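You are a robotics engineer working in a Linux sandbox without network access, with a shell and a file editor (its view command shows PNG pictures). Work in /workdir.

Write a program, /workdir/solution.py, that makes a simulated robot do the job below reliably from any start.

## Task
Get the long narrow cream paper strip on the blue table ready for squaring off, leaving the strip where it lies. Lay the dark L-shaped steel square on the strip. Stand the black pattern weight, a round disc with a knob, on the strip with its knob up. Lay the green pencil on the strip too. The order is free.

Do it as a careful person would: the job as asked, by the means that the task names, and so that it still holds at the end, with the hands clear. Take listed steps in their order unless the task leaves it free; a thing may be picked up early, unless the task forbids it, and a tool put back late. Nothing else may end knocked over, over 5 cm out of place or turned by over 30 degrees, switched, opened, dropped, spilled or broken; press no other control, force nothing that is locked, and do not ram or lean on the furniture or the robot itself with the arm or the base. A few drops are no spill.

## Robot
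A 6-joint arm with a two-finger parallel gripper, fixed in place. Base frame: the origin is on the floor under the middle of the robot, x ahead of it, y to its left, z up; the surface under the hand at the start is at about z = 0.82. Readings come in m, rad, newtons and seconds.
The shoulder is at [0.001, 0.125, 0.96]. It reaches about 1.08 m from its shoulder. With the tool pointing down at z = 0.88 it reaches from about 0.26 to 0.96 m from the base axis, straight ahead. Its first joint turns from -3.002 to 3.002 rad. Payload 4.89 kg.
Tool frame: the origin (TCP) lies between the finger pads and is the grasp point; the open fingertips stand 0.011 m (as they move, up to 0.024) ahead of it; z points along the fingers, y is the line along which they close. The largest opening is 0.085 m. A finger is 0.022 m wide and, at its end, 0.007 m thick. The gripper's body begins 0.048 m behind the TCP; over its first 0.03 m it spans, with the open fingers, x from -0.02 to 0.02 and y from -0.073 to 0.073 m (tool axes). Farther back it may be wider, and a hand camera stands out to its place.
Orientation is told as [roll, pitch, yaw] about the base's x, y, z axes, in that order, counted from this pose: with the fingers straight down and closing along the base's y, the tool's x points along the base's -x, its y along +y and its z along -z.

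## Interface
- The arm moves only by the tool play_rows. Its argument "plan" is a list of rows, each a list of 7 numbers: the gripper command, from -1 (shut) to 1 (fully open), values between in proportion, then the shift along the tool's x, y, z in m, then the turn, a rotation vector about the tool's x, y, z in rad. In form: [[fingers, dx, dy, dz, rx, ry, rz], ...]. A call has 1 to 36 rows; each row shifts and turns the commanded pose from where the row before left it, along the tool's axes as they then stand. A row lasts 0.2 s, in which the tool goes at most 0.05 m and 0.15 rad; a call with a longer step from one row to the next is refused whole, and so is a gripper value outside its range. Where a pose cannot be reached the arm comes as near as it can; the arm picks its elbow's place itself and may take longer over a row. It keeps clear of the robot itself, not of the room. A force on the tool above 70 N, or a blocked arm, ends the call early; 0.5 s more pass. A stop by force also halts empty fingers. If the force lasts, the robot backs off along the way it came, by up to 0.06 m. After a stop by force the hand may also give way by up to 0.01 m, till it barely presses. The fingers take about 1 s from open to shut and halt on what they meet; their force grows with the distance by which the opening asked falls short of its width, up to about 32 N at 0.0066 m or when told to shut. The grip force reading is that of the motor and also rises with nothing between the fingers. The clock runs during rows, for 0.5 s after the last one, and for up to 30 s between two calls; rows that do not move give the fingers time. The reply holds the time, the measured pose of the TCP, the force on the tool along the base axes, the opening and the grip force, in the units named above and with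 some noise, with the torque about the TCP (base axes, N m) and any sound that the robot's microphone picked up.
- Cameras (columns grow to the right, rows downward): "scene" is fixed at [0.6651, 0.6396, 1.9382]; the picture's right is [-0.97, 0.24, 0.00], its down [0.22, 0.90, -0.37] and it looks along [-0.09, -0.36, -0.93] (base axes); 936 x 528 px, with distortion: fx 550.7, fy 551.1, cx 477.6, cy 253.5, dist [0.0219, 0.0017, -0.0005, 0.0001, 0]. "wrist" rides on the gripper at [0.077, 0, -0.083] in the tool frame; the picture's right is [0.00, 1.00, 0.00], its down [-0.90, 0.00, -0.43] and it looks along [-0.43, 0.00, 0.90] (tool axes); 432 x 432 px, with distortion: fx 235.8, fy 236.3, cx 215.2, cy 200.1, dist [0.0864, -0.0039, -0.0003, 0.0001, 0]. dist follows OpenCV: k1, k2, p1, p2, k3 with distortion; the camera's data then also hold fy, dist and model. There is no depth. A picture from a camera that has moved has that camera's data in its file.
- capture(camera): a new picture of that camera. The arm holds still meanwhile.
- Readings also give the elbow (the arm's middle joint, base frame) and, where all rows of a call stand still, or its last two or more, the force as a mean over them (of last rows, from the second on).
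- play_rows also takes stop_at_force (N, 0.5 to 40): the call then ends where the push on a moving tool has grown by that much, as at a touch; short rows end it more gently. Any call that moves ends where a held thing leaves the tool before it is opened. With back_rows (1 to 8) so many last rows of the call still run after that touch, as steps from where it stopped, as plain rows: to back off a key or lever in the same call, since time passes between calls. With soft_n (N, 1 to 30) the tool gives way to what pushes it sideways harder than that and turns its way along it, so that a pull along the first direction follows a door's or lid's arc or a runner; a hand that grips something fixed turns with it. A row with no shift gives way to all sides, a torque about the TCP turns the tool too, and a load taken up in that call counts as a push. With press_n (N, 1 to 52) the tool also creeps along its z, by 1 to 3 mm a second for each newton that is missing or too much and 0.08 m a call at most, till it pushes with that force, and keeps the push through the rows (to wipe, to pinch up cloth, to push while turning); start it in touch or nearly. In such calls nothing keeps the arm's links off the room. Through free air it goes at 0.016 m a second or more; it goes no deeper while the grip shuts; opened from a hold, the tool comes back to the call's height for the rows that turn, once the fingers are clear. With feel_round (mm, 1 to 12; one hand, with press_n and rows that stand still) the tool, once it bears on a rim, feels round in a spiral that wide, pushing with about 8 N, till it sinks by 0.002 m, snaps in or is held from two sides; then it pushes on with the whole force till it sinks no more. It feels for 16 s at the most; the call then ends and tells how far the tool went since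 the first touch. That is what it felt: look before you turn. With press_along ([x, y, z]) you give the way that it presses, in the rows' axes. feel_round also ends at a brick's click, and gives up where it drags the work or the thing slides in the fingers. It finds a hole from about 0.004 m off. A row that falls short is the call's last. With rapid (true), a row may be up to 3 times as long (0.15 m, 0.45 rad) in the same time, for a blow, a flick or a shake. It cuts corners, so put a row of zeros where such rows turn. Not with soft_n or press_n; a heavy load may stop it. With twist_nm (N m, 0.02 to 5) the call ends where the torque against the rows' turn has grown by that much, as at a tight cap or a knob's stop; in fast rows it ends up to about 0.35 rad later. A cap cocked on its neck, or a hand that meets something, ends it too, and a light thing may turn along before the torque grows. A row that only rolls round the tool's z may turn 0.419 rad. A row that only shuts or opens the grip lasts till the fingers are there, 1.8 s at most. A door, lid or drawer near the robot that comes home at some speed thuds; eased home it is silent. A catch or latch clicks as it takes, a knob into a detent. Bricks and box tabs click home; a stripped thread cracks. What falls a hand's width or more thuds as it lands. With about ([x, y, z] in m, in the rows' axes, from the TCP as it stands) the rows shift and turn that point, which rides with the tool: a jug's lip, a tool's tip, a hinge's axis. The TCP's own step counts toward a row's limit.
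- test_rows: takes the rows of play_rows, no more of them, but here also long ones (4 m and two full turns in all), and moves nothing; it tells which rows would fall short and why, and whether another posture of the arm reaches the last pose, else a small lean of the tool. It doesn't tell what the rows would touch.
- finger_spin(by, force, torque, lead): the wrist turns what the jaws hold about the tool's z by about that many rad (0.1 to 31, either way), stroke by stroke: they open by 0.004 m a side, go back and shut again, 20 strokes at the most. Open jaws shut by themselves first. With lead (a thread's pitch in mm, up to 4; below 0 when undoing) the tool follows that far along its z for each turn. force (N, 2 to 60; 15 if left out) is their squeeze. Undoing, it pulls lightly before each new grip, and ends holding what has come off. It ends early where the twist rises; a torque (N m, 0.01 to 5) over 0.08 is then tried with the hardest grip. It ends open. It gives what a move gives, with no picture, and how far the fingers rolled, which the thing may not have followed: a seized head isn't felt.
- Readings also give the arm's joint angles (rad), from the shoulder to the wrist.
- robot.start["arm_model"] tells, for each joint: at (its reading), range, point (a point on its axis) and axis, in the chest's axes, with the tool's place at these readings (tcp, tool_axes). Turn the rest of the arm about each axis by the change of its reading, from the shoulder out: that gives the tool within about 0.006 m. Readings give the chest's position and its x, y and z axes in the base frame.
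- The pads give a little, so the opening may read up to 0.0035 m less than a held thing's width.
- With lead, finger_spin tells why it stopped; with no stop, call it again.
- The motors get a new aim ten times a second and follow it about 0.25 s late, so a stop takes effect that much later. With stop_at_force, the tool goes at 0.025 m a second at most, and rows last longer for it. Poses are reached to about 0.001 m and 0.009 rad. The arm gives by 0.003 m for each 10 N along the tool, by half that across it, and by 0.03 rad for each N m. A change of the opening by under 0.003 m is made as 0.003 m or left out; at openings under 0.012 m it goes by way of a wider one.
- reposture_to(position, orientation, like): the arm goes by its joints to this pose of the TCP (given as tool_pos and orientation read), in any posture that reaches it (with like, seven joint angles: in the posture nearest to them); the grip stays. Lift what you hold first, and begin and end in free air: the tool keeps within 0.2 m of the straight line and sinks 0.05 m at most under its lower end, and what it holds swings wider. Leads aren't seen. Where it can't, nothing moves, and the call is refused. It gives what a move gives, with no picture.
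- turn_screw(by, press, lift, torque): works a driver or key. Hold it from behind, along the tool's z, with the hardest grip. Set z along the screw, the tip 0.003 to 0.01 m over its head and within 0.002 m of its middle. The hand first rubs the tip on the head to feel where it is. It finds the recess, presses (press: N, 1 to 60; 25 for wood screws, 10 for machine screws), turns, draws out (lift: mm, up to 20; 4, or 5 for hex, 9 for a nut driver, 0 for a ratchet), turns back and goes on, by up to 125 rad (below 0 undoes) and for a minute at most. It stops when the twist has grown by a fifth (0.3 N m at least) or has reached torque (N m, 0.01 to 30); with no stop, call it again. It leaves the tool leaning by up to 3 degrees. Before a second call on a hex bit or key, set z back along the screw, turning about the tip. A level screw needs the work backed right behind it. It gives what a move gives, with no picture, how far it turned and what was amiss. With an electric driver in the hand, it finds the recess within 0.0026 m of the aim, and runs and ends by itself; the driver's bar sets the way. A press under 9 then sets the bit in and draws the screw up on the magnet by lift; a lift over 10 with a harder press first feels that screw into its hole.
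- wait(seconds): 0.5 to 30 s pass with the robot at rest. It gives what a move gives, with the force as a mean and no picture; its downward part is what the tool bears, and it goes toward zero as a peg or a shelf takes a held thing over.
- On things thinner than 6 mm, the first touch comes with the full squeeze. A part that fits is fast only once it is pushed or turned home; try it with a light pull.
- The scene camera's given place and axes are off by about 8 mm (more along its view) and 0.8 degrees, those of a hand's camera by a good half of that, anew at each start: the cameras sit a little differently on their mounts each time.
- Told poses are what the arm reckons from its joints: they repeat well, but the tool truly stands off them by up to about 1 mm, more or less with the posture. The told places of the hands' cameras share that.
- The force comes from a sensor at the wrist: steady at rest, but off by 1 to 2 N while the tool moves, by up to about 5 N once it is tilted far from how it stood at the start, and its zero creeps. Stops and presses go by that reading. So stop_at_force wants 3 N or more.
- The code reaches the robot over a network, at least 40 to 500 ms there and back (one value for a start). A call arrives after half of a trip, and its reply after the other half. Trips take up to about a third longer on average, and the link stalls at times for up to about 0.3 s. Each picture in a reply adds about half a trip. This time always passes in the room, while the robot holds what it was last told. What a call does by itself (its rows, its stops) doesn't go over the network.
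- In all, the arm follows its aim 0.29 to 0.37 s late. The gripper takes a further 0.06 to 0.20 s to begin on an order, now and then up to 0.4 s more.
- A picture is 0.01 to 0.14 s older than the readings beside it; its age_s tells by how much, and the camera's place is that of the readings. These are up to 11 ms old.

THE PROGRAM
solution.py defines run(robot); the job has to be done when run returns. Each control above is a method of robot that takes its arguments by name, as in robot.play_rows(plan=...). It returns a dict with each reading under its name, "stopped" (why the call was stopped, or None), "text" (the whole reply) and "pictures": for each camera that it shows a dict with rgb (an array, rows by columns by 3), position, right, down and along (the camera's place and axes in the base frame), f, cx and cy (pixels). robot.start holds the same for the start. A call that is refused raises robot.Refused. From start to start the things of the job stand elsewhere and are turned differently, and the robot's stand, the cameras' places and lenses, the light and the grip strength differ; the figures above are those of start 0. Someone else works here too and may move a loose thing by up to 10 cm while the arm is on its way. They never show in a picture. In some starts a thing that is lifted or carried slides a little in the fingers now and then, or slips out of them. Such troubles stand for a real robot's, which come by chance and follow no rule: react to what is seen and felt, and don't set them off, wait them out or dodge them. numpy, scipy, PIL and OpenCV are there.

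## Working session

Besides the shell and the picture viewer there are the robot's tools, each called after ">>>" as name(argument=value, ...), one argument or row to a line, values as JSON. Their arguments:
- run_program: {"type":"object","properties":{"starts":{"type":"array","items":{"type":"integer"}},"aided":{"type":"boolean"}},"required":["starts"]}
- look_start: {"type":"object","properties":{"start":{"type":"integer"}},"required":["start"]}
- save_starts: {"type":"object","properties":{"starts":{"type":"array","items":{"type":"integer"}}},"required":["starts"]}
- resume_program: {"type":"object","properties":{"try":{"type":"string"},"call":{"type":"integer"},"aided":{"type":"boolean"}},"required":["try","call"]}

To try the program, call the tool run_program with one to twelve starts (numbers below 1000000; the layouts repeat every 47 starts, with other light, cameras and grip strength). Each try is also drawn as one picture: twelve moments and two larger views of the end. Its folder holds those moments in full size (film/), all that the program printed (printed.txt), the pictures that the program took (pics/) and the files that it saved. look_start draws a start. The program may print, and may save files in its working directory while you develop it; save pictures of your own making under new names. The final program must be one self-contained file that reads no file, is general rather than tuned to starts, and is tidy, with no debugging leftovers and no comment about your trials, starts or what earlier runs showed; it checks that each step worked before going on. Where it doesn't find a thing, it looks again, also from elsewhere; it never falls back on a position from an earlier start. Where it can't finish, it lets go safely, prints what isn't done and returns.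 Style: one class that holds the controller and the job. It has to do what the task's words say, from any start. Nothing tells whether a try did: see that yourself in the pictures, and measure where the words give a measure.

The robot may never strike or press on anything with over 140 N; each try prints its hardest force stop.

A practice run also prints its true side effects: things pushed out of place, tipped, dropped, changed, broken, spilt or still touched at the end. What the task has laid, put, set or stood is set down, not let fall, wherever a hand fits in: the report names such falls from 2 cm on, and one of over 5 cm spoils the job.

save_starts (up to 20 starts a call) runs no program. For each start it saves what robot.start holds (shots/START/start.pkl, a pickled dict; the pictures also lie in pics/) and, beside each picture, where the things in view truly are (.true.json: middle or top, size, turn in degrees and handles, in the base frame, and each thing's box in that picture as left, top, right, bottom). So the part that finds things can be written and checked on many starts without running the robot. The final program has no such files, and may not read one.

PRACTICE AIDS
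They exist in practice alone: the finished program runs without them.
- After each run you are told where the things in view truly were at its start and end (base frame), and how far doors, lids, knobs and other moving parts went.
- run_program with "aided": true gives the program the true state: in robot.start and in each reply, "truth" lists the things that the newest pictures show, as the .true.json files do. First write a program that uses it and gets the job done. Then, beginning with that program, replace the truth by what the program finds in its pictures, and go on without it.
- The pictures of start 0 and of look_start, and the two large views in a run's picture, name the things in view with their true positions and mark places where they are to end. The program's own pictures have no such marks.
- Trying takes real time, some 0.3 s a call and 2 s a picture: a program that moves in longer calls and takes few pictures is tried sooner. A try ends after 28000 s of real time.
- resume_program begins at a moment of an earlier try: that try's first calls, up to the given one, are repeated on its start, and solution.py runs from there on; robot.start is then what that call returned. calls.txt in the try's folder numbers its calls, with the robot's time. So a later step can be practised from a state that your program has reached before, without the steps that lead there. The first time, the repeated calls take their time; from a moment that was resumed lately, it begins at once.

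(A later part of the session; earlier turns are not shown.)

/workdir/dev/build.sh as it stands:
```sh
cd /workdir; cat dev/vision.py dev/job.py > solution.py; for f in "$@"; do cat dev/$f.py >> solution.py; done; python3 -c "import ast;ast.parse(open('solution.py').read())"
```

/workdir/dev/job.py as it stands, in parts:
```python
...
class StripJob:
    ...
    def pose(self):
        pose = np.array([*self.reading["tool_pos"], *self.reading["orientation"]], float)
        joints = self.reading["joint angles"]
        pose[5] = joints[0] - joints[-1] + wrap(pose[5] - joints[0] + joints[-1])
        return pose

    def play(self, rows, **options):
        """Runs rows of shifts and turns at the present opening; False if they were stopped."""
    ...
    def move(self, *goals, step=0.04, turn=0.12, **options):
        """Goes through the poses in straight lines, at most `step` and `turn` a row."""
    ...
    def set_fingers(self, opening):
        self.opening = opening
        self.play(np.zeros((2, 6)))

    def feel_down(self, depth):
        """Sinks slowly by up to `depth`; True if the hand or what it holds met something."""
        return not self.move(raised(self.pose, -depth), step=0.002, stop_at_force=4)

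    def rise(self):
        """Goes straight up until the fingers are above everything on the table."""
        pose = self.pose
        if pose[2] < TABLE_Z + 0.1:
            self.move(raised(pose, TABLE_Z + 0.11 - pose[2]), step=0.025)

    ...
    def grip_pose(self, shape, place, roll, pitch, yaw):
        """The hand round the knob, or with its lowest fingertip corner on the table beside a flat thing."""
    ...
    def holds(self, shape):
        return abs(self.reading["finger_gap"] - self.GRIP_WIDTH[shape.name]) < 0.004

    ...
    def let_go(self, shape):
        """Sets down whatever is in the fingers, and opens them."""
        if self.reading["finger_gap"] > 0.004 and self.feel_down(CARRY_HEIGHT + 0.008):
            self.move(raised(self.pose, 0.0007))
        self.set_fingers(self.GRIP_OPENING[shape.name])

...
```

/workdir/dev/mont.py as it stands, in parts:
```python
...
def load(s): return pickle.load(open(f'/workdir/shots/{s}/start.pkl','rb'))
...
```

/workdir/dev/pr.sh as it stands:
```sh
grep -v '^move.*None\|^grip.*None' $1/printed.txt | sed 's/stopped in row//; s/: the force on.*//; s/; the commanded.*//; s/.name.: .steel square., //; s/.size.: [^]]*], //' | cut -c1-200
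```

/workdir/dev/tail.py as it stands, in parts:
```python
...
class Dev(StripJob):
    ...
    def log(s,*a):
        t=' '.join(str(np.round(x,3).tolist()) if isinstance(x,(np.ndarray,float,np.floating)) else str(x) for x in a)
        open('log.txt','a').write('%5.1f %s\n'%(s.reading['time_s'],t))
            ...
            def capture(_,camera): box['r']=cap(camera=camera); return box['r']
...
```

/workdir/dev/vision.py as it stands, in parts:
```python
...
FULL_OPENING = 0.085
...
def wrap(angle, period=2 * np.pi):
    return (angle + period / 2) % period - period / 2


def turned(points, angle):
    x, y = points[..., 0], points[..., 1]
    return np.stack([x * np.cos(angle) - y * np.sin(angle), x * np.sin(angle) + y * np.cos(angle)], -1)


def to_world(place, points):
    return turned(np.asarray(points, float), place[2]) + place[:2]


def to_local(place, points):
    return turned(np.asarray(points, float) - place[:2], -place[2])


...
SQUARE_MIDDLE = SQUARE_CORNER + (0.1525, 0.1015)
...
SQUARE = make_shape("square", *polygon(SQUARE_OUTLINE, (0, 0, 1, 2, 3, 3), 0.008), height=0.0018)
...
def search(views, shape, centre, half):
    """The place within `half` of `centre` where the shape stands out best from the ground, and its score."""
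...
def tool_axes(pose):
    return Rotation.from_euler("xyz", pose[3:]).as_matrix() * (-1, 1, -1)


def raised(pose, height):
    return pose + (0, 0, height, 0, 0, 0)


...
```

```bash
cd /workdir; ls runs/013_start45 | head -8; grep -v 'search\|refine' runs/013_start45/log.txt | sed 's/stopped in row//; s/ in row//' | cut -c1-170 | sed -n 1,62p
```

```text
calls.txt
cap00.pkl
cap01.pkl
cap02.pkl
cap03.pkl
cap04.pkl
cap05.pkl
cap06.pkl
 18.7 survey True [1.475, -1.657, 1.077, -3.262, 10.44, 3.451] [0.801, 0.045, 2.378] 0.106 [0.25, 0.488, 2.382] 0.098
 23.2 locate weight cap 5 [0.578, 0.432, 0.0] err [1.3, -1.6] off [-277.0, -185.0] -0.0 False
 23.2   plan [0.578, 0.432, 0.867, 0.0, 0.0, 0.695] [0.25, 0.488, 0.867, 0.0, 0.0, 1.2]
 27.9   take False dz 7.1 gap 0.06 F [0.5, -0.5, 0.2]
 33.4 locate weight cap 8 [0.574, 0.53, 0.0] err [1.5, -1.4] off [-207.0, -253.0] -0.0 False
 33.4   plan [0.574, 0.53, 0.867, 0.0, 0.0, 0.8] [0.25, 0.488, 0.867, 0.0, 0.0, 1.2]
 41.0   take True dz -0.1 gap 0.031 F [0.5, -0.1, 1.0]
 44.7    stop [0.423, 0.51, 0.883, -0.007, 0.002, 0.848] gap 0.0  9: the held thing left the tool; the commanded pose is 
 44.7   carry False gap 0.0 F [0.5, -0.8, -0.5]
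 50.3 locate weight cap 10 [0.472, 0.527, 0.0] err [0.6, -1.1] off [-135.0, -181.0] -0.0 False
 50.3   plan [0.472, 0.527, 0.867, 0.0, 0.0, 0.907] [0.25, 0.488, 0.867, 0.0, 0.0, 1.2]
 57.7   take True dz 0.2 gap 0.031 F [0.5, -0.1, 0.8]
 62.5   carry True gap 0.031 F [0.7, -0.3, -7.0]
 64.8    stop [0.25, 0.489, 0.869, -0.005, 0.0, 1.192] gap 0.031  9: the force on the tool changed by as much as was aske
 70.4 locate weight cap 12 [0.249, 0.488, 0.0] err [2.2, -2.4] off [0.0, 1.0] -0.0 True
 77.2 locate square cap 13 [0.821, -0.178, 2.987] err [1.1, -0.7] off [-298.0, 136.0] 34.9 False
 77.2   plan [0.815, -0.177, 0.843, 0.0, 0.2, -0.154] [0.695, 0.13, 0.843, 0.0, 0.2, -0.763]
 83.9    stop [0.814, -0.177, 0.844, 0.002, 0.205, -0.153] gap 0.045  6: the force on the tool changed by as much as was aske
 85.5   take True dz 2.5 gap 0.035 F [-0.3, -2.2, 3.2]
 88.8    stop [0.77, -0.061, 0.858, 0.0, 0.202, -0.155] gap 0.0  7: the held thing left the tool; the commanded pose is 
 88.8   carry False gap 0.0 F [0.4, -0.6, -0.3]
 93.6 locate square cap 15 [0.788, -0.098, 2.994] err [0.6, -0.4] off [-218.0, 100.0] 35.3 False
 93.6   plan [0.782, -0.097, 0.843, 0.0, 0.2, -0.148] [0.695, 0.13, 0.843, 0.0, 0.2, -0.763]
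100.6    stop [0.782, -0.096, 0.844, 0.003, 0.202, -0.145] gap 0.045  7: the force on the tool changed by as much as was aske
102.1   take True dz 2.3 gap 0.035 F [-0.9, -0.9, 3.0]
105.1    stop [0.752, -0.016, 0.859, -0.002, 0.199, -0.283] gap 0.0  6: the held thing left the tool; the commanded pose is 
105.1   carry False gap 0.0 F [0.5, -1.1, -0.3]
111.3 locate square cap 18 [0.779, -0.071, 2.996] err [0.2, -0.6] off [-193.0, 87.0] 35.4 False
111.3   plan [0.772, -0.07, 0.843, 0.0, 0.2, -0.146] [0.695, 0.13, 0.843, 0.0, 0.2, -0.763]
118.1    stop [0.773, -0.07, 0.844, 0.0, 0.206, -0.144] gap 0.045  6: the force on the tool changed by as much as was aske
119.6   take True dz 2.4 gap 0.035 F [-0.2, -0.6, 3.1]
121.0    stop [0.773, -0.07, 0.859, 0.002, 0.206, -0.145] gap 0.001  4: the held thing left the tool; the commanded pose is 
121.0   carry False gap 0.001 F [-0.1, -0.1, -0.1]
125.8 locate square cap 20 [0.778, -0.071, 2.996] err [0.1, -0.6] off [-192.0, 88.0] 35.4 False
125.8   plan [0.772, -0.07, 0.843, 0.0, 0.2, -0.146] [0.695, 0.13, 0.843, 0.0, 0.2, -0.763]
132.4    stop [0.77, -0.07, 0.844, -0.004, 0.199, -0.145] gap 0.045  6: the force on the tool changed by as much as was aske
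133.9   take True dz 2.5 gap 0.035 F [-0.5, 0.2, 4.0]
138.0    stop [0.696, 0.13, 0.858, -0.004, 0.196, -0.763] gap 0.0  11: the held thing left the tool; the commanded pose is
138.0   carry False gap 0.0 F [0.0, -0.7, 0.4]
143.8 locate square cap 21 [0.703, 0.099, 2.452] err [-0.1, 1.0] off [-21.0, 17.0] 4.2 False
143.8   plan [0.698, 0.103, 0.843, 0.0, 0.2, -0.69] [0.695, 0.13, 0.843, 0.0, 0.2, -0.763]
151.3    stop [0.699, 0.104, 0.845, 0.0, 0.192, -0.691] gap 0.045  6: the force on the tool changed by as much as was aske
152.9   take True dz 3.1 gap 0.035 F [-0.1, -1.1, 3.4]
154.1    stop [0.699, 0.103, 0.856, 0.0, 0.191, -0.691] gap 0.0  3: the held thing left the tool; the commanded pose is 
154.1   carry False gap 0.0 F [0.3, -0.3, -0.3]
159.7 locate square cap 23 [0.703, 0.099, 2.448] err [-0.7, 0.9] off [-21.0, 17.0] 4.0 False
159.7   plan [0.698, 0.103, 0.843, 0.0, 0.2, -0.693] [0.695, 0.13, 0.843, 0.0, 0.2, -0.763]
167.0    stop [0.698, 0.103, 0.845, 0.0, 0.197, -0.691] gap 0.045  6: the force on the tool changed by as much as was aske
168.5   take True dz 3.3 gap 0.035 F [-0.3, -0.5, 3.0]
169.4    stop [0.698, 0.103, 0.854, 0.004, 0.199, -0.691] gap 0.0  3: the held thing left the tool; the commanded pose is 
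169.4   carry False gap 0.0 F [-0.3, -0.6, -0.4]
175.2 locate square cap 24 [0.701, 0.097, 2.45] err [-0.4, 0.5] off [-20.0, 20.0] 4.1 False
175.2   plan [0.696, 0.102, 0.843, 0.0, 0.2, -0.692] [0.695, 0.13, 0.843, 0.0, 0.2, -0.763]
182.5    stop [0.696, 0.101, 0.845, 0.001, 0.204, -0.691] gap 0.045  6: the force on the tool changed by as much as was aske
183.9   take True dz 3.1 gap 0.035 F [0.6, -1.2, 3.4]
184.9    stop [0.696, 0.102, 0.855, 0.002, 0.202, -0.691] gap 0.0  3: the held thing left the tool; the commanded pose is 
184.9   carry False gap 0.0 F [0.1, -0.7, -0.7]
190.3 locate square cap 25 [0.699, 0.097, 2.451] err [-0.1, 1.1] off [-19.0, 21.0] 4.1 False
190.3   plan [0.694, 0.101, 0.843, 0.0, 0.2, -0.691] [0.695, 0.13, 0.843, 0.0, 0.2, -0.763]
197.6    stop [0.694, 0.101, 0.845, 0.002, 0.199, -0.691] gap 0.045  6: the force on the tool changed by as much as was aske
200.0   take True dz 3.2 gap 0.035 F [-0.2, 0.0, 5.2]
201.1    stop [0.694, 0.101, 0.856, 0.001, 0.201, -0.691] gap 0.02  4: the held thing left the tool; the commanded pose is 
```

View /workdir/runs/013_start24/film.png

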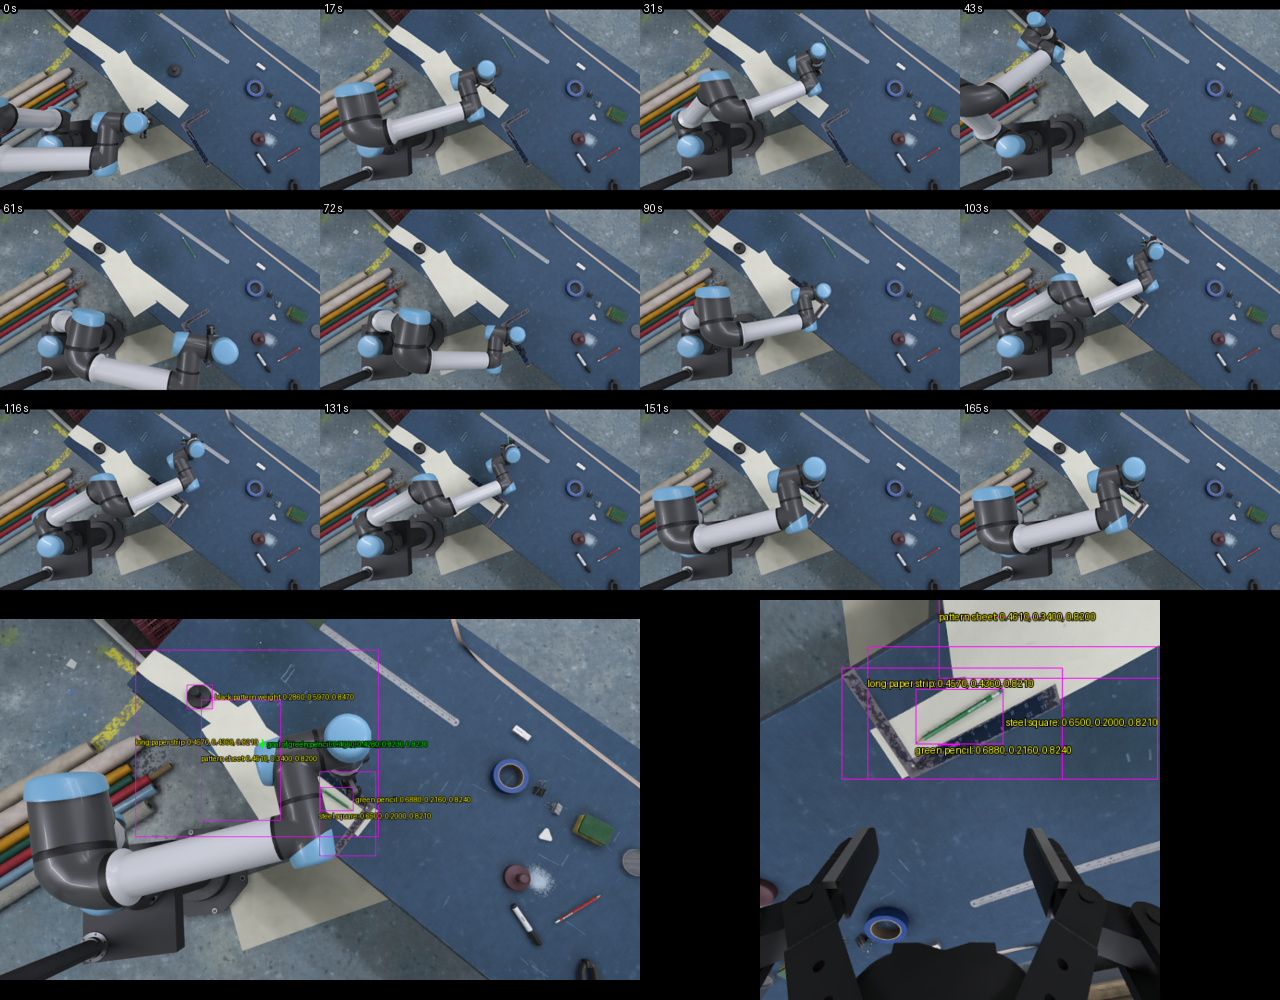

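```bash
cd /workdir; cat > dev/att.py <<'E'
import sys,re
for d in sys.argv[1:]:
    print(d); cur=''
    for l in open(d+'/log.txt'):
        w=l.split()
        if w[1]=='locate':
            if cur: print(cur)
            m=re.search(r'cap (\d+) .*err (.*) off \[(.*)\] (\S+) (\w+)',l)
            cur='%s %s '%(w[0],w[2][0])+('c%s e%s off %s %s%s'%(m[1],m[2],m[3].replace('.0',''),m[4],' OK' if m[5]=='True' else '') if m else 'None')
        elif w[1]=='plan':
            m=re.findall(r'[-\d.]+',l)
            cur+=' rpy %s,%s,%s'%tuple(m[4:7]) if len(m)>6 else ' NOPLAN'
        elif w[1]=='take': cur+=' |take %s dz %s g %s Fz %s'%(w[2][0],w[4],w[6],w[-1][:-1])
        elif w[1]=='stop' and 'left' in l: cur+=' LOST z%s row%s'%(w[4][:-1],re.search(r'(\d+): the held',l)[1])
        elif w[1]=='carry': cur+=' carry %s Fz %s'%(w[2][0],w[-1][:-1])
    print(cur)
E
python3 dev/att.py runs/013_start0 runs/013_start24; python3 dev/att.py runs/013_start45 | sed -n '12,32p'
```

```text
runs/013_start0
20.3 w c5 e[-0.8, -0.9] off -545, -243 -0.0 rpy 0.0,0.0,0.506 |take T dz 0.2 g 0.031 Fz 0.8 carry T Fz -7.5
42.9 w c7 e[-1.1, -1.9] off -0, 1 -0.0 OK
49.6 s c8 e[0.6, -0.7] off -322, 64 100.0 rpy 0.0,0.2,0.978 |take F dz 7.5 g 0.045 Fz 0.5
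61.8 s c11 e[-2.3, 1.0] off -373, 26 101.4 rpy 0.0,0.2,1.003 |take T dz 1.5 g 0.035 Fz 2.2 LOST z0.859 row21 carry F Fz 0.1
82.9 s c13 e[1.7, -0.1] off -118, 11 57.4 rpy 0.0,0.2,0.235 |take T dz 2.2 g 0.035 Fz 3.4 LOST z0.855 row3 carry F Fz 0.2
97.2 s c15 e[-1.2, -1.0] off -118, 12 57.4 rpy 0.0,0.2,0.235 |take T dz 2.5 g 0.035 Fz 3.4 LOST z0.854 row3 carry F Fz 0.4
111.3 s c16 e[-0.5, -1.0] off -120, 14 57.6 rpy 0.0,0.2,0.239 |take T dz 2.6 g 0.035 Fz 2.9 LOST z0.854 row3 carry F Fz 0.0
125.8 s c17 e[0.4, -0.5] off -123, 17 57.9 rpy 0.0,0.2,0.243 |take T dz 2.2 g 0.035 Fz 2.4 LOST z0.856 row4 carry F Fz 0.1
139.9 s c18 e[0.2, 0.3] off -126, 20 58.1 rpy 0.0,0.2,0.247 |take T dz 2.0 g 0.035 Fz 3.1 carry T Fz -1.7
161.5 s c20 e[1.3, -1.4] off 1, -3 0.3 OK
165.3 p c21 e[-0.2, 0.1] off 462, -202 29.2 rpy 0.0,0.0,-0.258 |take T dz 1.3 g 0.008 Fz 0.2 carry T Fz 0.0
192.9 p c23 e[1.2, 0.6] off -1, 2 -0.1 OK
196.8 w c24 e[-1.6, -0.8] off -8, 1 -0.0 OK
200.8 s c25 e[2.1, -1.7] off 2, -3 0.2 OK
202.0 p c26 e[0.4, 0.3] off 7, -26 -0.5 rpy 0.0,0.0,-0.769 |take T dz 2.4 g 0.008 Fz -0.1 carry T Fz 0.0
223.7 p c28 e[-0.5, 0.4] off 1, 0 0.2 OK
228.3 w c29 e[-0.4, -0.7] off -9, 0 -0.0 OK
232.9 s c30 e[1.8, -0.8] off 9, -30 -0.1 rpy 0.0,0.2,-0.762 |take T dz 2.0 g 0.035 Fz 4.6 carry T Fz -1.1
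254.8 s c32 e[0.8, 0.3] off 2, 21 1.8 rpy 0.0,0.2,-0.748 |take T dz 2.4 g 0.035 Fz 4.8 LOST z0.854 row3 carry F Fz 0.3
271.6 s c34 e[0.1, 0.2] off 1, 22 1.7 rpy 0.0,0.2,-0.75 |take T dz 2.6 g 0.035 Fz 4.2 LOST z0.854 row3 carry F Fz 0.4
288.4 s c35 e[0.6, 0.1] off 1, 21 1.7 rpy 0.0,0.2,-0.749 |take T dz 2.5 g 0.035 Fz 3.2 LOST z0.856 row4 carry F Fz 0.8
308.0 s c36 e[0.6, -0.0] off 1, 22 1.7 rpy 0.0,0.2,-0.75 |take T dz 2.4 g 0.035 Fz 2.9 LOST z0.853 row3 carry F Fz 0.3
326.7 s c37 e[1.1, -0.0] off 2, 23 1.9 rpy 0.0,0.2,-0.747 |take T dz 2.4 g 0.035 Fz 4.7 LOST z0.855 row3 carry F Fz 0.1
343.1 s c38 e[0.1, -0.5] off 1, 23 1.4 rpy 0.0,0.2,-0.755 LOST z0.848 row2 |take F dz 4.6 g 0.0 Fz 0.7
358.6 s c39 e[-0.6, 0.2] off 1, 18 1.4 rpy 0.0,0.2,-0.755 |take T dz 2.2 g 0.035 Fz 2.8 LOST z0.855 row4 carry F Fz -0.6
378.4 s c41 e[-0.2, 1.0] off 2, 18 1.5 rpy 0.0,0.2,-0.753 |take T dz 2.3 g 0.035 Fz 2.8 LOST z0.856 row4 carry F Fz 0.0
398.2 s c42 e[-0.0, -0.2] off 2, 18 1.3 rpy 0.0,0.2,-0.757 |take F dz 4.4 g 0.0 Fz 6.8
414.4 s c43 e[-0.3, -0.7] off 3, -4 1.6 OK
415.5 p c44 e[0.2, -0.1] off -0, 15 2.6 rpy 0.0,0.0,-0.735 |take T dz 2.4 g 0.008 Fz 0.0 carry T Fz -0.7
436.9 p c46 e[0.6, -0.0] off 0, 0 0.1 OK
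runs/013_start24
25.3 w c5 e[-0.3, -0.8] off -491, -180 -0.0 rpy 0.0,0.0,0.503 |take T dz -0.4 g 0.03 Fz 0.8 carry T Fz -6.6
53.4 w c7 e[-1.1, -1.7] off 0, 2 -0.0 OK
60.6 s c8 e[-0.1, -0.8] off -273, 147 157.8 rpy 0.0,0.2,1.988 |take T dz 1.5 g 0.035 Fz 3.4 carry T Fz -1.3
96.1 s c10 e[0.1, -0.7] off -0, -2 -0.1 OK
99.4 p c11 e[0.0, -0.9] off 84, -373 -22.3 rpy 0.0,-0.6,1.387 |take F dz 7.5 g 0.0 Fz 9.7
119.1 p c13 e[0.7, -0.5] off 84, -373 -24.4 rpy 0.0,-0.6,1.349 |take T dz 3.5 g 0.008 Fz 4.9 carry T Fz 0.2
151.3 p c14 e[1.0, 0.2] off -0, -1 3.3 OK
156.7 w c15 e[-1.5, -1.7] off 0, 2 -0.0 OK
162.1 s c16 e[0.4, -0.4] off -0, -2 -0.1 OK
164.0 p c17 e[0.7, -0.0] off 0, -1 3.0 OK
175.2 s c24 e[-0.4, 0.5] off -20, 20 4.1 rpy 0.0,0.2,-0.692 |take T dz 3.1 g 0.035 Fz 3.4 LOST z0.855 row3 carry F Fz -0.7
190.3 s c25 e[-0.1, 1.1] off -19, 21 4.1 rpy 0.0,0.2,-0.691 |take T dz 3.2 g 0.035 Fz 5.2 LOST z0.856 row4 carry F Fz -0.7
209.5 s c26 e[-0.9, 1.2] off -19, 22 4.0 rpy 0.0,0.2,-0.693 |take T dz 3.3 g 0.035 Fz 4.4 LOST z0.853 row3 carry F Fz -0.2
228.3 s c27 e[0.1, 1.0] off -18, 20 4.2 rpy 0.0,0.2,-0.691 |take T dz 3.2 g 0.035 Fz 5.1 LOST z0.855 row3 carry F Fz -0.1
246.7 s c28 e[0.4, 1.2] off -18, 22 4.6 rpy 0.0,0.2,-0.683 |take T dz 3.1 g 0.035 Fz 4.4 LOST z0.854 row3 carry F Fz 0.0
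262.2 s c29 e[0.0, 0.6] off -18, 24 4.4 rpy 0.0,0.2,-0.686 |take T dz 2.9 g 0.035 Fz 4.9 carry F Fz -0.2 LOST z0.86 row1
279.2 s c30 e[0.6, 0.8] off -16, 25 4.6 rpy 0.0,0.2,-0.684 |take T dz 3.2 g 0.035 Fz 2.8 LOST z0.856 row4 carry F Fz -0.4
297.5 s c31 e[0.2, 0.8] off -16, 25 4.5 rpy 0.0,0.2,-0.685 |take T dz 3.1 g 0.035 Fz 2.7 LOST z0.855 row3 carry F Fz -0.3
315.4 s c32 e[-0.6, 1.3] off -16, 25 4.1 rpy 0.0,0.2,-0.691 |take T dz 3.2 g 0.035 Fz 2.8 LOST z0.855 row3 carry F Fz -0.5
333.6 s c33 e[0.1, 1.7] off -16, 25 4.0 rpy 0.0,0.2,-0.693 |take T dz 2.8 g 0.035 Fz 2.6 LOST z0.856 row4 carry F Fz -0.5
352.3 s c34 e[0.9, 0.8] off -16, 26 3.8 rpy 0.0,0.2,-0.697
356.3 p c35 e[0.6, 1.8] off 78, -337 -8.1 rpy 0.0,0.0,-0.904 |take T dz 2.4 g 0.008 Fz -0.4 carry T Fz 0.3
393.7 p c39 e[1.2, -1.3] off -2, 1 0.6 OK
397.8 w c40 e[2.2, -2.0] off 0, 1 -0.0 OK
401.7 s c41 e[1.4, 0.2] off -16, 26 4.0 rpy 0.0,0.2,-0.694 |take T dz 3.0 g 0.035 Fz 2.7 LOST z0.855 row3 carry F Fz 0.2
418.8 s c43 e[1.6, 0.4] off -15, 25 4.1 rpy 0.0,0.2,-0.691 |take T dz 3.1 g 0.035 Fz 2.8 LOST z0.856 row4 carry F Fz -0.5
436.5 s c44 e[0.4, 1.9] off -14, 27 4.7 rpy 0.0,0.2,-0.682 |take T dz 3.0 g 0.035 Fz 2.8 LOST z0.855 row3 carry F Fz -0.4
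453.8 s c45 e[0.0, 1.7] off -15, 27 4.3 rpy 0.0,0.2,-0.689 |take T dz 3.0 g 0.035 Fz 2.5 LOST z0.856 row4 carry F Fz -0.3
470.9 s c46 e[0.1, 1.4] off -14, 29 4.6 rpy 0.0,0.2,-0.684 |take T dz 3.1 g 0.035 Fz 2.4 LOST z0.855 row3 carry F Fz -0.2
488.6 s c47 e[-0.1, 0.5] off -14, 31 4.3 rpy 0.0,0.2,-0.689 |take T dz 3.2 g 0.035 Fz 4.9 LOST z0.854 row3 carry F Fz -0.2
506.9 s c48 e[0.0, 0.7] off -13, 29 4.3 rpy 0.0,0.2,-0.688 |take T dz 3.0 g 0.035 Fz 2.7 LOST z0.855 row3 carry F Fz -0.3
```

```bash
cd /workdir; cat > dev/caps.py <<'E'
import sys,pickle,cv2,numpy as np
ims=[]
for a in sys.argv[1:]:
    d,ks=a.split(':')
    for k in ks.split(','):
        c=pickle.load(open(f'/workdir/runs/{d}/cap{int(k):02d}.pkl','rb')); im=c['pic']['rgb'][:330,:,::-1].copy()
        cv2.putText(im,d[4:]+':'+k,(5,18),0,0.55,(0,255,255),1); ims.append(im)
n=min(4,len(ims))
while len(ims)%n: ims.append(ims[0]*0)
cv2.imwrite('/workdir/dev/z.png',np.vstack([np.hstack(ims[i:i+n]) for i in range(0,len(ims),n)]))
E
python3 dev/caps.py 013_start45:21,22,34,48 013_start0:13,14,32,33; python3 - <<'E'
import pickle
for d,ks in (('013_start45',(13,15,18,21,23,30)),('013_start0',(13,15,18,20,30,32,34))):
    for k in ks:
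        t=pickle.load(open(f'/workdir/runs/{d}/cap{k:02d}.pkl','rb'))['truth']; s=t['steel square']; print(d,k,s['centre'],s.get('tilt'),s.get('foot_top_z'),t['long paper strip']['centre'],t.get('pattern sheet',{}).get('centre'))
print(t['long paper strip'], t['pattern sheet'])
E
```

```text
013_start45 13 [0.771, -0.256, 0.821] 0 [0.82, 0.822] [0.422, 0.33, 0.821] [0.425, 0.234, 0.82]
013_start45 15 [0.739, -0.176, 0.821] 0 [0.82, 0.822] [0.422, 0.33, 0.821] [0.425, 0.234, 0.82]
013_start45 18 [0.729, -0.149, 0.821] 0 [0.82, 0.822] [0.422, 0.33, 0.821] [0.425, 0.234, 0.82]
013_start45 21 [0.621, 0.059, 0.821] 0 [0.82, 0.822] [0.422, 0.33, 0.821] [0.425, 0.234, 0.82]
013_start45 23 [0.62, 0.059, 0.821] 0 [0.82, 0.822] [0.422, 0.33, 0.821] [0.426, 0.234, 0.82]
013_start45 30 [0.612, 0.056, 0.821] 0 [0.82, 0.822] [0.422, 0.33, 0.821] [0.423, 0.233, 0.82]
013_start0 13 [0.725, 0.052, 0.821] 0 [0.82, 0.822] [0.387, 0.436, 0.821] [0.39, 0.34, 0.82]
013_start0 15 [0.724, 0.049, 0.821] 0 [0.82, 0.822] [0.387, 0.435, 0.821] [0.39, 0.34, 0.82]
013_start0 18 [0.725, 0.039, 0.821] 0 [0.82, 0.822] [0.39, 0.429, 0.821] [0.39, 0.34, 0.82]
013_start0 20 [0.58, 0.199, 0.821] 0 [0.82, 0.822] [0.391, 0.428, 0.821] [0.393, 0.332, 0.82]
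013_start0 30 [0.58, 0.199, 0.821] 0 [0.82, 0.822] [0.391, 0.428, 0.821] [0.393, 0.332, 0.82]
013_start0 32 [0.566, 0.172, 0.821] 0 [0.82, 0.822] [0.391, 0.428, 0.821] [0.394, 0.332, 0.82]
013_start0 34 [0.565, 0.171, 0.821] 0 [0.82, 0.822] [0.392, 0.428, 0.821] [0.393, 0.332, 0.82]
{'name': 'long paper strip', 'centre': [0.392, 0.428, 0.821], 'corners': [[0.768, 0.139, 0.82], [0.086, 0.772, 0.836], [0.021, 0.708, 0.836], [0.692, 0.064, 0.82]], 'top_z': 0.836, 'own_corners': [[0.021, 0.708, 0.836], [0.692, 0.064, 0.82], [0.768, 0.139, 0.82], [0.117, 0.751, 0.821]], 'lies_open': 1.0} {'name': 'pattern sheet', 'centre': [0.393, 0.332, 0.82], 'corners': [[0.387, 0.563, 0.82], [0.217, 0.479, 0.82], [0.407, 0.104, 0.815], [0.562, 0.181, 0.82]], 'top_z': 0.821, 'own_corners': [[0.217, 0.479, 0.82], [0.407, 0.104, 0.815], [0.562, 0.181, 0.82], [0.387, 0.563, 0.82]], 'lies_open': 1.0}
```

View /workdir/dev/z.png

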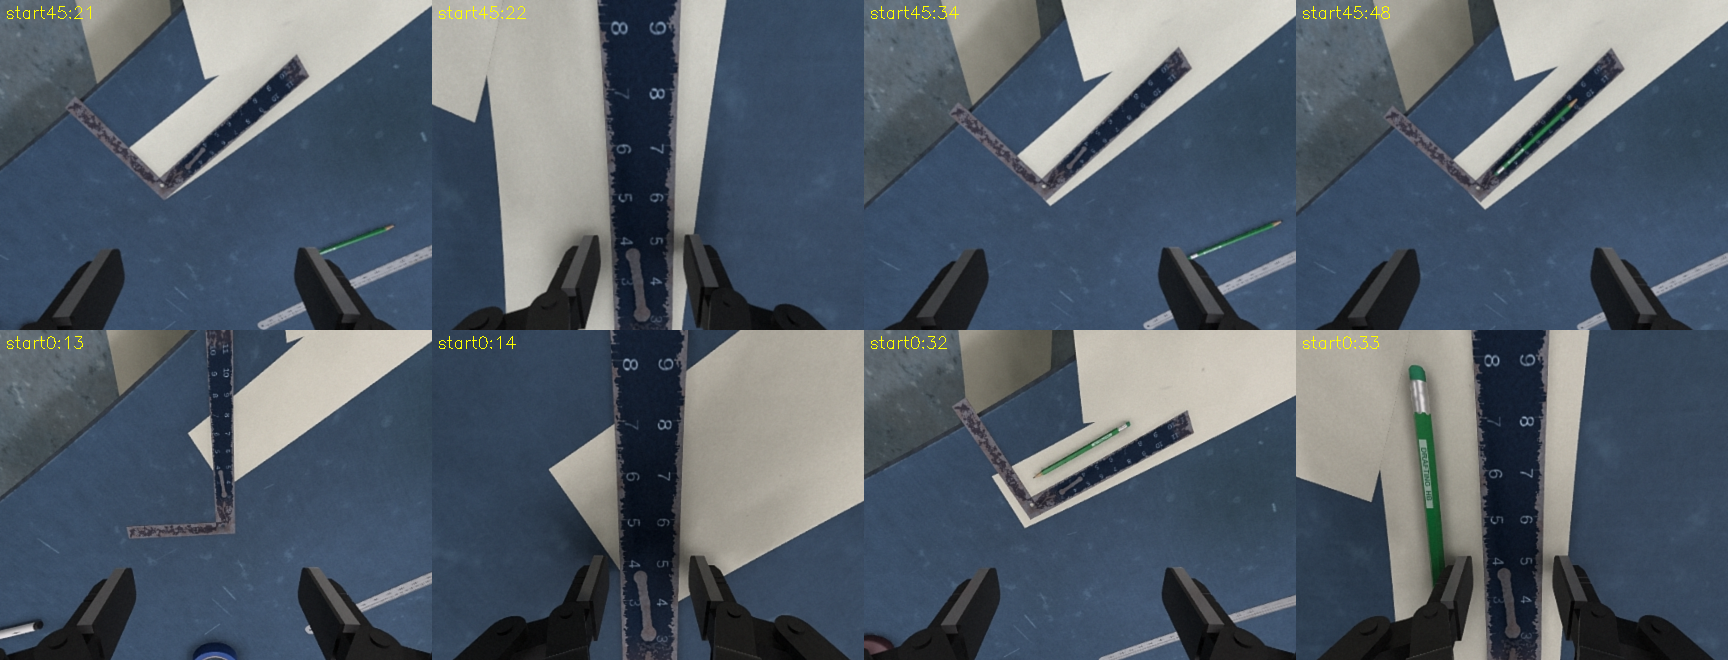

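```bash
cd /workdir; awk '$0~/ 14[0-4]\./' runs/013_start45/calls.txt | cut -c1-120 | head; sed -n 1,3p runs/013_start45/calls.txt | cut -c1-150
cat > dev/exp.py <<'E'


class Exp(StripJob):
    def __init__(s,robot):
        s.robot=robot; s.reading=robot.start; s.opening=FULL_OPENING; s.mount=np.zeros(6)
    def truth(s):
        T={t['name']:t for t in s.robot.capture(camera='scene')['truth']}
        t=T['steel square']; a=np.radians(t['yaw']); s.T=T
        return np.array([*(np.array(t['centre'][:2])-turned(SQUARE_MIDDLE,a)),a])
E
cat > dev/e1.py <<'E'
def run(robot):
    x=Exp(robot); x.rise()
    for pitch,press in [(0.2,0),(0.35,0),(0.5,0),(0.7,0),(-0.35,0),(-0.5,0),(0.2,0.002),(0.35,0.002),(0.5,0.002),(0.2,0.005),(0.5,0.005),(0.12,0.002)]:
        p=x.truth(); g=x.grip_pose(SQUARE,p,0,pitch,wrap(p[2]+np.pi))
        x.opening=0.045; x.move(raised(g,0.05)); x.move(raised(g,0.008),step=0.01); x.feel_down(0.014); z0=x.pose[2]
        if press: x.move(raised(x.pose,-press),step=0.002)
        x.set_fingers(0); z1=x.pose[2]; F=x.reading['wrist_force'][2]; gap=x.reading['finger_gap']
        ok=x.move(raised(x.pose,0.015),step=0.004); x.play(np.zeros((3,6))); ok=x.holds(SQUARE); Fz=x.reading['wrist_force'][2]
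        if ok: x.let_go(SQUARE)
        else: x.set_fingers(0.045)
        x.rise()
        print(pitch,press,'touch %.1f shut %.1f F %.1f gap %.4f'%((z0-g[2])*1000,(z1-g[2])*1000,F,gap),ok,Fz,p.round(3),x.T['long paper strip']['own_corners'][2][:2] if 'long paper strip' in x.T else '')
E
sh dev/build.sh exp e1
```

```text
88 141.1 s play_rows
89 143.8 s play_rows
90 143.9 s capture
1 4.8 s play_rows
2 4.9 s capture
3 9.4 s play_rows
```

>>> resume_program(
  try="013_start45",
  call=89,
  aided=true,
)

```text
start 45: the program ran to its end; ended at 307 s after 120 calls; force stops 0; side effects: none; picture: runs/014_start45/film.png
truly, at the start (base frame, m): steel square middle [0.771, -0.256, 0.821], turned 171.0 degrees; long paper strip middle [0.422, 0.33, 0.821], its own corners [[0.048, 0.605, 0.836], [0.726, -0.031, 0.82], [0.802, 0.044, 0.82], [0.144, 0.649, 0.821]], 100% lying open; black pattern weight middle [0.58, 0.433, 0.847], turned -99.0 degrees; green pencil middle [0.832, 0.406, 0.824], turned 128.0 degrees; pattern sheet middle [0.425, 0.234, 0.82], its own corners [[0.247, 0.379, 0.82], [0.441, 0.006, 0.816], [0.596, 0.085, 0.82], [0.417, 0.465, 0.82]], 100% lying open
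truly, at the end (base frame, m): steel square middle [0.603, 0.053, 0.821], turned 140.0 degrees; long paper strip middle [0.422, 0.33, 0.821], its own corners [[0.048, 0.605, 0.836], [0.726, -0.031, 0.82], [0.801, 0.044, 0.82], [0.144, 0.649, 0.821]], 100% lying open; black pattern weight middle [0.251, 0.49, 0.847], turned -87.0 degrees; green pencil middle [0.832, 0.406, 0.824], turned 128.0 degrees; pattern sheet middle [0.423, 0.233, 0.82], its own corners [[0.247, 0.381, 0.82], [0.435, 0.005, 0.815], [0.591, 0.081, 0.82], [0.418, 0.464, 0.82]], 100% lying open
0.2 0 touch 1.8 shut 2.8 F 3.3 gap 0.0351 True -2.2 [0.704 0.1   2.461] [0.801, 0.044]
0.35 0 touch 1.9 shut 3.2 F 2.6 gap 0.0349 False -0.5 [0.705 0.101 2.461] [0.801, 0.043]
0.5 0 touch 1.9 shut 3.0 F 3.3 gap 0.0351 False -0.6 [0.704 0.101 2.443] [0.799, 0.041]
0.7 0 touch 1.9 shut 2.9 F 1.4 gap 0.0351 False -0.7 [0.702 0.1   2.443] [0.8, 0.042]
-0.35 0 touch 1.7 shut 3.0 F 2.1 gap 0.0349 False -0.8 [0.697 0.096 2.443] [0.798, 0.04]
-0.5 0 touch 1.5 shut 2.8 F 1.9 gap 0.0349 False -0.9 [0.697 0.096 2.443] [0.8, 0.042]
0.2 0.002 touch 1.8 shut 3.1 F 6.7 gap 0.0349 False -0.6 [0.696 0.095 2.443] [0.799, 0.041]
0.35 0.002 touch 1.5 shut 2.9 F 7.2 gap 0.0351 False -0.1 [0.694 0.094 2.443] [0.8, 0.042]
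0.5 0.002 touch 2.0 shut 2.9 F 7.6 gap 0.0351 True -2.8 [0.692 0.095 2.443] [0.801, 0.043]
0.2 0.005 touch 2.0 shut 2.7 F 13.8 gap 0.0351 False 0.0 [0.69  0.095 2.443] [0.8, 0.042]
0.5 0.005 touch 1.4 shut 2.9 F 14.2 gap 0.0351 True -2.7 [0.69  0.095 2.443] [0.802, 0.044]
0.12 0.002 touch 1.6 shut 3.0 F 6.5 gap 0.0351 False -0.7 [0.689 0.095 2.443] [0.802, 0.045]
```

```bash
cd /workdir; awk '$0~/ 9[4-6]\./' runs/013_start24/calls.txt | head -3
cat > dev/e1.py <<'E'
def run(robot):
    x=Exp(robot); x.rise(); res={}
    home=x.truth(); home[:2]=to_world(home,(0.0,0.025))
    C=[(p,d,c) for c in (0,0.0325) for p in (0.2,0.5) for d in (0,0.004)]
    for k,(pitch,press,cmd) in enumerate([(0.2,0,0)]+C*4):
        p=x.truth(); g=x.grip_pose(SQUARE,p,0,pitch,wrap(p[2]+np.pi)); h=x.grip_pose(SQUARE,home,0,pitch,wrap(home[2]+np.pi))
        x.opening=0.045; x.move(raised(g,0.03),raised(g,0.006),step=0.02); x.feel_down(0.012); z0=x.pose[2]
        if press: x.move(raised(x.pose,-press),step=0.002)
        x.set_fingers(cmd); q=x.pose; F=x.reading['wrist_force'][2]; T=np.array(x.reading['wrist_torque'])@tool_axes(q); gap=x.reading['finger_gap']
        x.move(raised(x.pose,0.015),step=0.004); Fz=x.reading['wrist_force'][2]; ok=x.reading['finger_gap']>0.0338
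        if ok: x.move(raised(h,0.015),step=0.02); ok2=x.reading['finger_gap']>0.0338; x.let_go(SQUARE)
        else: x.set_fingers(0.045); ok2=False
        res.setdefault((pitch,press,cmd),[]).append('%s%s(y%d z%.1f r%.0f Tx%.2f)'%('Y' if ok else 'n','Y' if ok2 else 'n',to_local(home,p[:2])[1]*1000,(q[2]-g[2])*1000,q[3]*1000,T[0]))
    for k,v in res.items(): print(k,*v)
E
sh dev/build.sh exp e1
```

```text
40 96.1 s play_rows
41 96.5 s capture
```

>>> resume_program(
  try="013_start24",
  call=40,
  aided=true,
)

```text
start 24: the program ran to its end; ended at 527 s after 260 calls; force stops 0; side effects: none; picture: runs/015_start24/film.png
truly, at the start (base frame, m): steel square middle [0.923, -0.063, 0.821], turned -66.0 degrees; long paper strip middle [0.458, 0.436, 0.821], its own corners [[0.083, 0.711, 0.836], [0.762, 0.075, 0.82], [0.837, 0.15, 0.82], [0.179, 0.755, 0.821]], 100% lying open; black pattern weight middle [0.767, 0.389, 0.847], turned -52.0 degrees; green pencil middle [0.887, 0.543, 0.824], turned -66.0 degrees; pattern sheet middle [0.461, 0.34, 0.82], its own corners [[0.283, 0.485, 0.82], [0.476, 0.112, 0.816], [0.631, 0.191, 0.82], [0.452, 0.571, 0.82]], 100% lying open
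truly, at the end (base frame, m): steel square middle [0.632, 0.182, 0.821], turned 136.0 degrees; long paper strip middle [0.457, 0.436, 0.821], its own corners [[0.083, 0.711, 0.836], [0.763, 0.075, 0.821], [0.837, 0.151, 0.82], [0.179, 0.756, 0.821]], 100% lying open; black pattern weight middle [0.286, 0.596, 0.847], turned -12.0 degrees; green pencil middle [0.887, 0.543, 0.824], turned -66.0 degrees; pattern sheet middle [0.46, 0.339, 0.82], its own corners [[0.283, 0.485, 0.82], [0.475, 0.112, 0.815], [0.63, 0.19, 0.822], [0.452, 0.571, 0.82]], 100% lying open
(0.2, 0, 0) YY(y-25 z1.5 r-2 Tx-0.03) nn(y0 z2.3 r4 Tx0.05) nn(y0 z2.2 r0 Tx-0.02) nn(y0 z2.4 r2 Tx-0.06) nn(y0 z2.3 r5 Tx0.07)
(0.2, 0.004, 0) nn(y-2 z2.2 r-2 Tx-0.05) YY(y1 z2.0 r1 Tx0.12) YY(y0 z1.9 r2 Tx0.06) YY(y0 z1.5 r-2 Tx0.19)
(0.5, 0, 0) nn(y-1 z2.3 r-4 Tx0.03) nn(y-1 z2.5 r0 Tx0.11) nn(y0 z2.3 r-3 Tx0.06) YY(y0 z1.8 r0 Tx-0.04)
(0.5, 0.004, 0) YY(y0 z2.0 r2 Tx0.13) nn(y-1 z2.1 r5 Tx0.04) YY(y0 z1.3 r2 Tx0.10) YY(y0 z1.3 r0 Tx0.09)
(0.2, 0, 0.0325) nn(y0 z2.1 r2 Tx0.08) nn(y-1 z2.6 r-2 Tx0.12) nn(y0 z2.1 r2 Tx0.11) YY(y0 z2.2 r3 Tx-0.00)
(0.2, 0.004, 0.0325) nn(y0 z2.1 r0 Tx-0.02) nn(y-1 z2.2 r2 Tx0.11) Yn(y0 z2.4 r3 Tx0.09) YY(y0 z1.5 r0 Tx0.11)
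(0.5, 0, 0.0325) nn(y0 z2.1 r2 Tx0.07) nn(y0 z2.2 r-2 Tx0.04) nn(y0 z2.1 r0 Tx0.01) YY(y0 z2.0 r0 Tx0.04)
(0.5, 0.004, 0.0325) YY(y0 z1.2 r-2 Tx0.19) nn(y-1 z1.1 r0 Tx0.07) YY(y0 z1.1 r0 Tx0.12) YY(y0 z1.9 r7 Tx-0.29)
```

```bash
cd /workdir; cat > dev/e1.py <<'E'
def run(robot):
    x=Exp(robot); x.rise(); res={}
    home=x.truth(); home[:2]=to_world(home,(0.0,0.025))
    C=[(p,d,c) for c in (0,0.039) for p in (0.2,0.45) for d in (0.0065,0.01)]
    for k,(pitch,press,pre) in enumerate([(0.2,0.004,0)]+C*4):
        p=x.truth(); g=x.grip_pose(SQUARE,p,0,pitch,wrap(p[2]+np.pi)); h=x.grip_pose(SQUARE,home,0,pitch,wrap(home[2]+np.pi))
        x.opening=0.045; x.move(raised(g,0.03),raised(g,0.006),step=0.02); x.feel_down(0.012); z0=x.pose[2]
        if pre: x.set_fingers(pre)
        x.move(raised(x.pose,-press),step=0.003); z1=x.pose[2]
        x.set_fingers(0); q=x.pose; F=x.reading['wrist_force'][2]
        x.move(raised(x.pose,0.015),step=0.004); z2=x.pose[2]; ok=x.reading['finger_gap']>0.0338
        if ok: x.move(raised(h,0.015),step=0.02); ok2=x.reading['finger_gap']>0.0338; x.let_go(SQUARE)
        else: x.set_fingers(0.045); ok2=False
        res.setdefault((pitch,press,pre),[]).append('%s%s(z%.1f,%.1f,%.0f F%.0f)'%('Y' if ok else 'n','Y' if ok2 else 'n',(z1-g[2])*1000,(q[2]-g[2])*1000,(z2-g[2])*1000,F))
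    for k,v in res.items(): print(k,*v)
E
sh dev/build.sh exp e1
```

```text
(no output)
```

>>> resume_program(
  try="013_start24",
  call=40,
  aided=true,
)

```text
start 24: the program ran to its end; ended at 687 s after 344 calls; force stops 0; side effects: none; picture: runs/016_start24/film.png
truly, at the start (base frame, m): steel square middle [0.923, -0.063, 0.821], turned -66.0 degrees; long paper strip middle [0.458, 0.436, 0.821], its own corners [[0.083, 0.711, 0.836], [0.762, 0.075, 0.82], [0.837, 0.15, 0.82], [0.179, 0.755, 0.821]], 100% lying open; black pattern weight middle [0.767, 0.389, 0.847], turned -52.0 degrees; green pencil middle [0.887, 0.543, 0.824], turned -66.0 degrees; pattern sheet middle [0.461, 0.34, 0.82], its own corners [[0.283, 0.485, 0.82], [0.476, 0.112, 0.816], [0.631, 0.191, 0.82], [0.452, 0.571, 0.82]], 100% lying open
truly, at the end (base frame, m): steel square middle [0.632, 0.183, 0.823], turned 136.0 degrees; long paper strip middle [0.46, 0.434, 0.821], its own corners [[0.085, 0.709, 0.836], [0.769, 0.077, 0.82], [0.84, 0.156, 0.82], [0.181, 0.754, 0.821]], 100% lying open; black pattern weight middle [0.288, 0.595, 0.847], turned -12.0 degrees; green pencil middle [0.887, 0.543, 0.824], turned -66.0 degrees; pattern sheet middle [0.463, 0.338, 0.82], its own corners [[0.286, 0.484, 0.82], [0.479, 0.111, 0.816], [0.634, 0.189, 0.821], [0.455, 0.569, 0.82]], 100% lying open; steel rule middle [0.915, 0.62, 0.821], turned -43.0 degrees
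(0.2, 0.004, 0) YY(z0.2,1.4,10 F10)
(0.2, 0.0065, 0) YY(z0.9,2.2,9 F15) YY(z0.7,2.1,9 F14) YY(z0.7,1.4,9 F15) YY(z0.5,1.6,9 F14)
(0.2, 0.01, 0) nn(z-0.6,1.1,5 F23) YY(z0.1,1.5,5 F22) YY(z0.7,1.5,5 F24) YY(z-0.0,1.3,5 F24)
(0.45, 0.0065, 0) YY(z-0.0,1.2,8 F17) YY(z0.2,1.4,9 F17) YY(z0.1,1.6,9 F16) YY(z0.5,1.2,9 F17)
(0.45, 0.01, 0) YY(z-0.1,1.2,5 F25) YY(z0.3,1.2,5 F23) YY(z0.1,1.7,5 F25) YY(z0.2,1.5,5 F26)
(0.2, 0.0065, 0.039) YY(z0.9,1.3,10 F16) YY(z1.1,1.6,9 F15) YY(z1.7,2.1,8 F17) YY(z1.6,2.2,9 F18)
(0.2, 0.01, 0.039) YY(z1.9,2.1,5 F24) YY(z1.2,1.4,5 F25) YY(z1.2,1.3,6 F23) YY(z1.1,1.8,5 F24)
(0.45, 0.0065, 0.039) YY(z0.1,1.3,8 F18) YY(z0.7,1.3,9 F17) YY(z0.7,1.2,9 F15) YY(z1.6,2.0,9 F16)
(0.45, 0.01, 0.039) YY(z-0.0,1.1,5 F26) YY(z-0.1,1.2,5 F23) YY(z0.9,1.3,5 F22) YY(z1.0,1.4,6 F26)
```

```bash
cd /workdir; python3 -c "
import cv2
im=cv2.imread('runs/016_start24/film.png'); cv2.imwrite('dev/z.png',im[600:])"; grep -o 'stopped in row.*' runs/013_start45/printed.txt | head -2; grep -i 'commanded' -r runs/004_start0/printed.txt runs/010_start0/printed.txt | head -2 | cut -c1-420
```

```text
runs/004_start0/printed.txt:touch 0.085 t 11.5 p [0.6197, 0.4492, 0.8308] o [0.0, 0.0, 0.4] F [0.4, -0.3, 0.5] T [0.02, 0.07, 0.01] gap 0.0851 0.2 stop stopped in row 13: the force on the tool changed by as much as was asked; the commanded pose now lies on the row's line, as far along as the tool got []
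runs/004_start0/printed.txt:stopped in row 13: the force on the tool changed by as much as was asked; the commanded pose now lies on the row's line, as far along as the tool got
```

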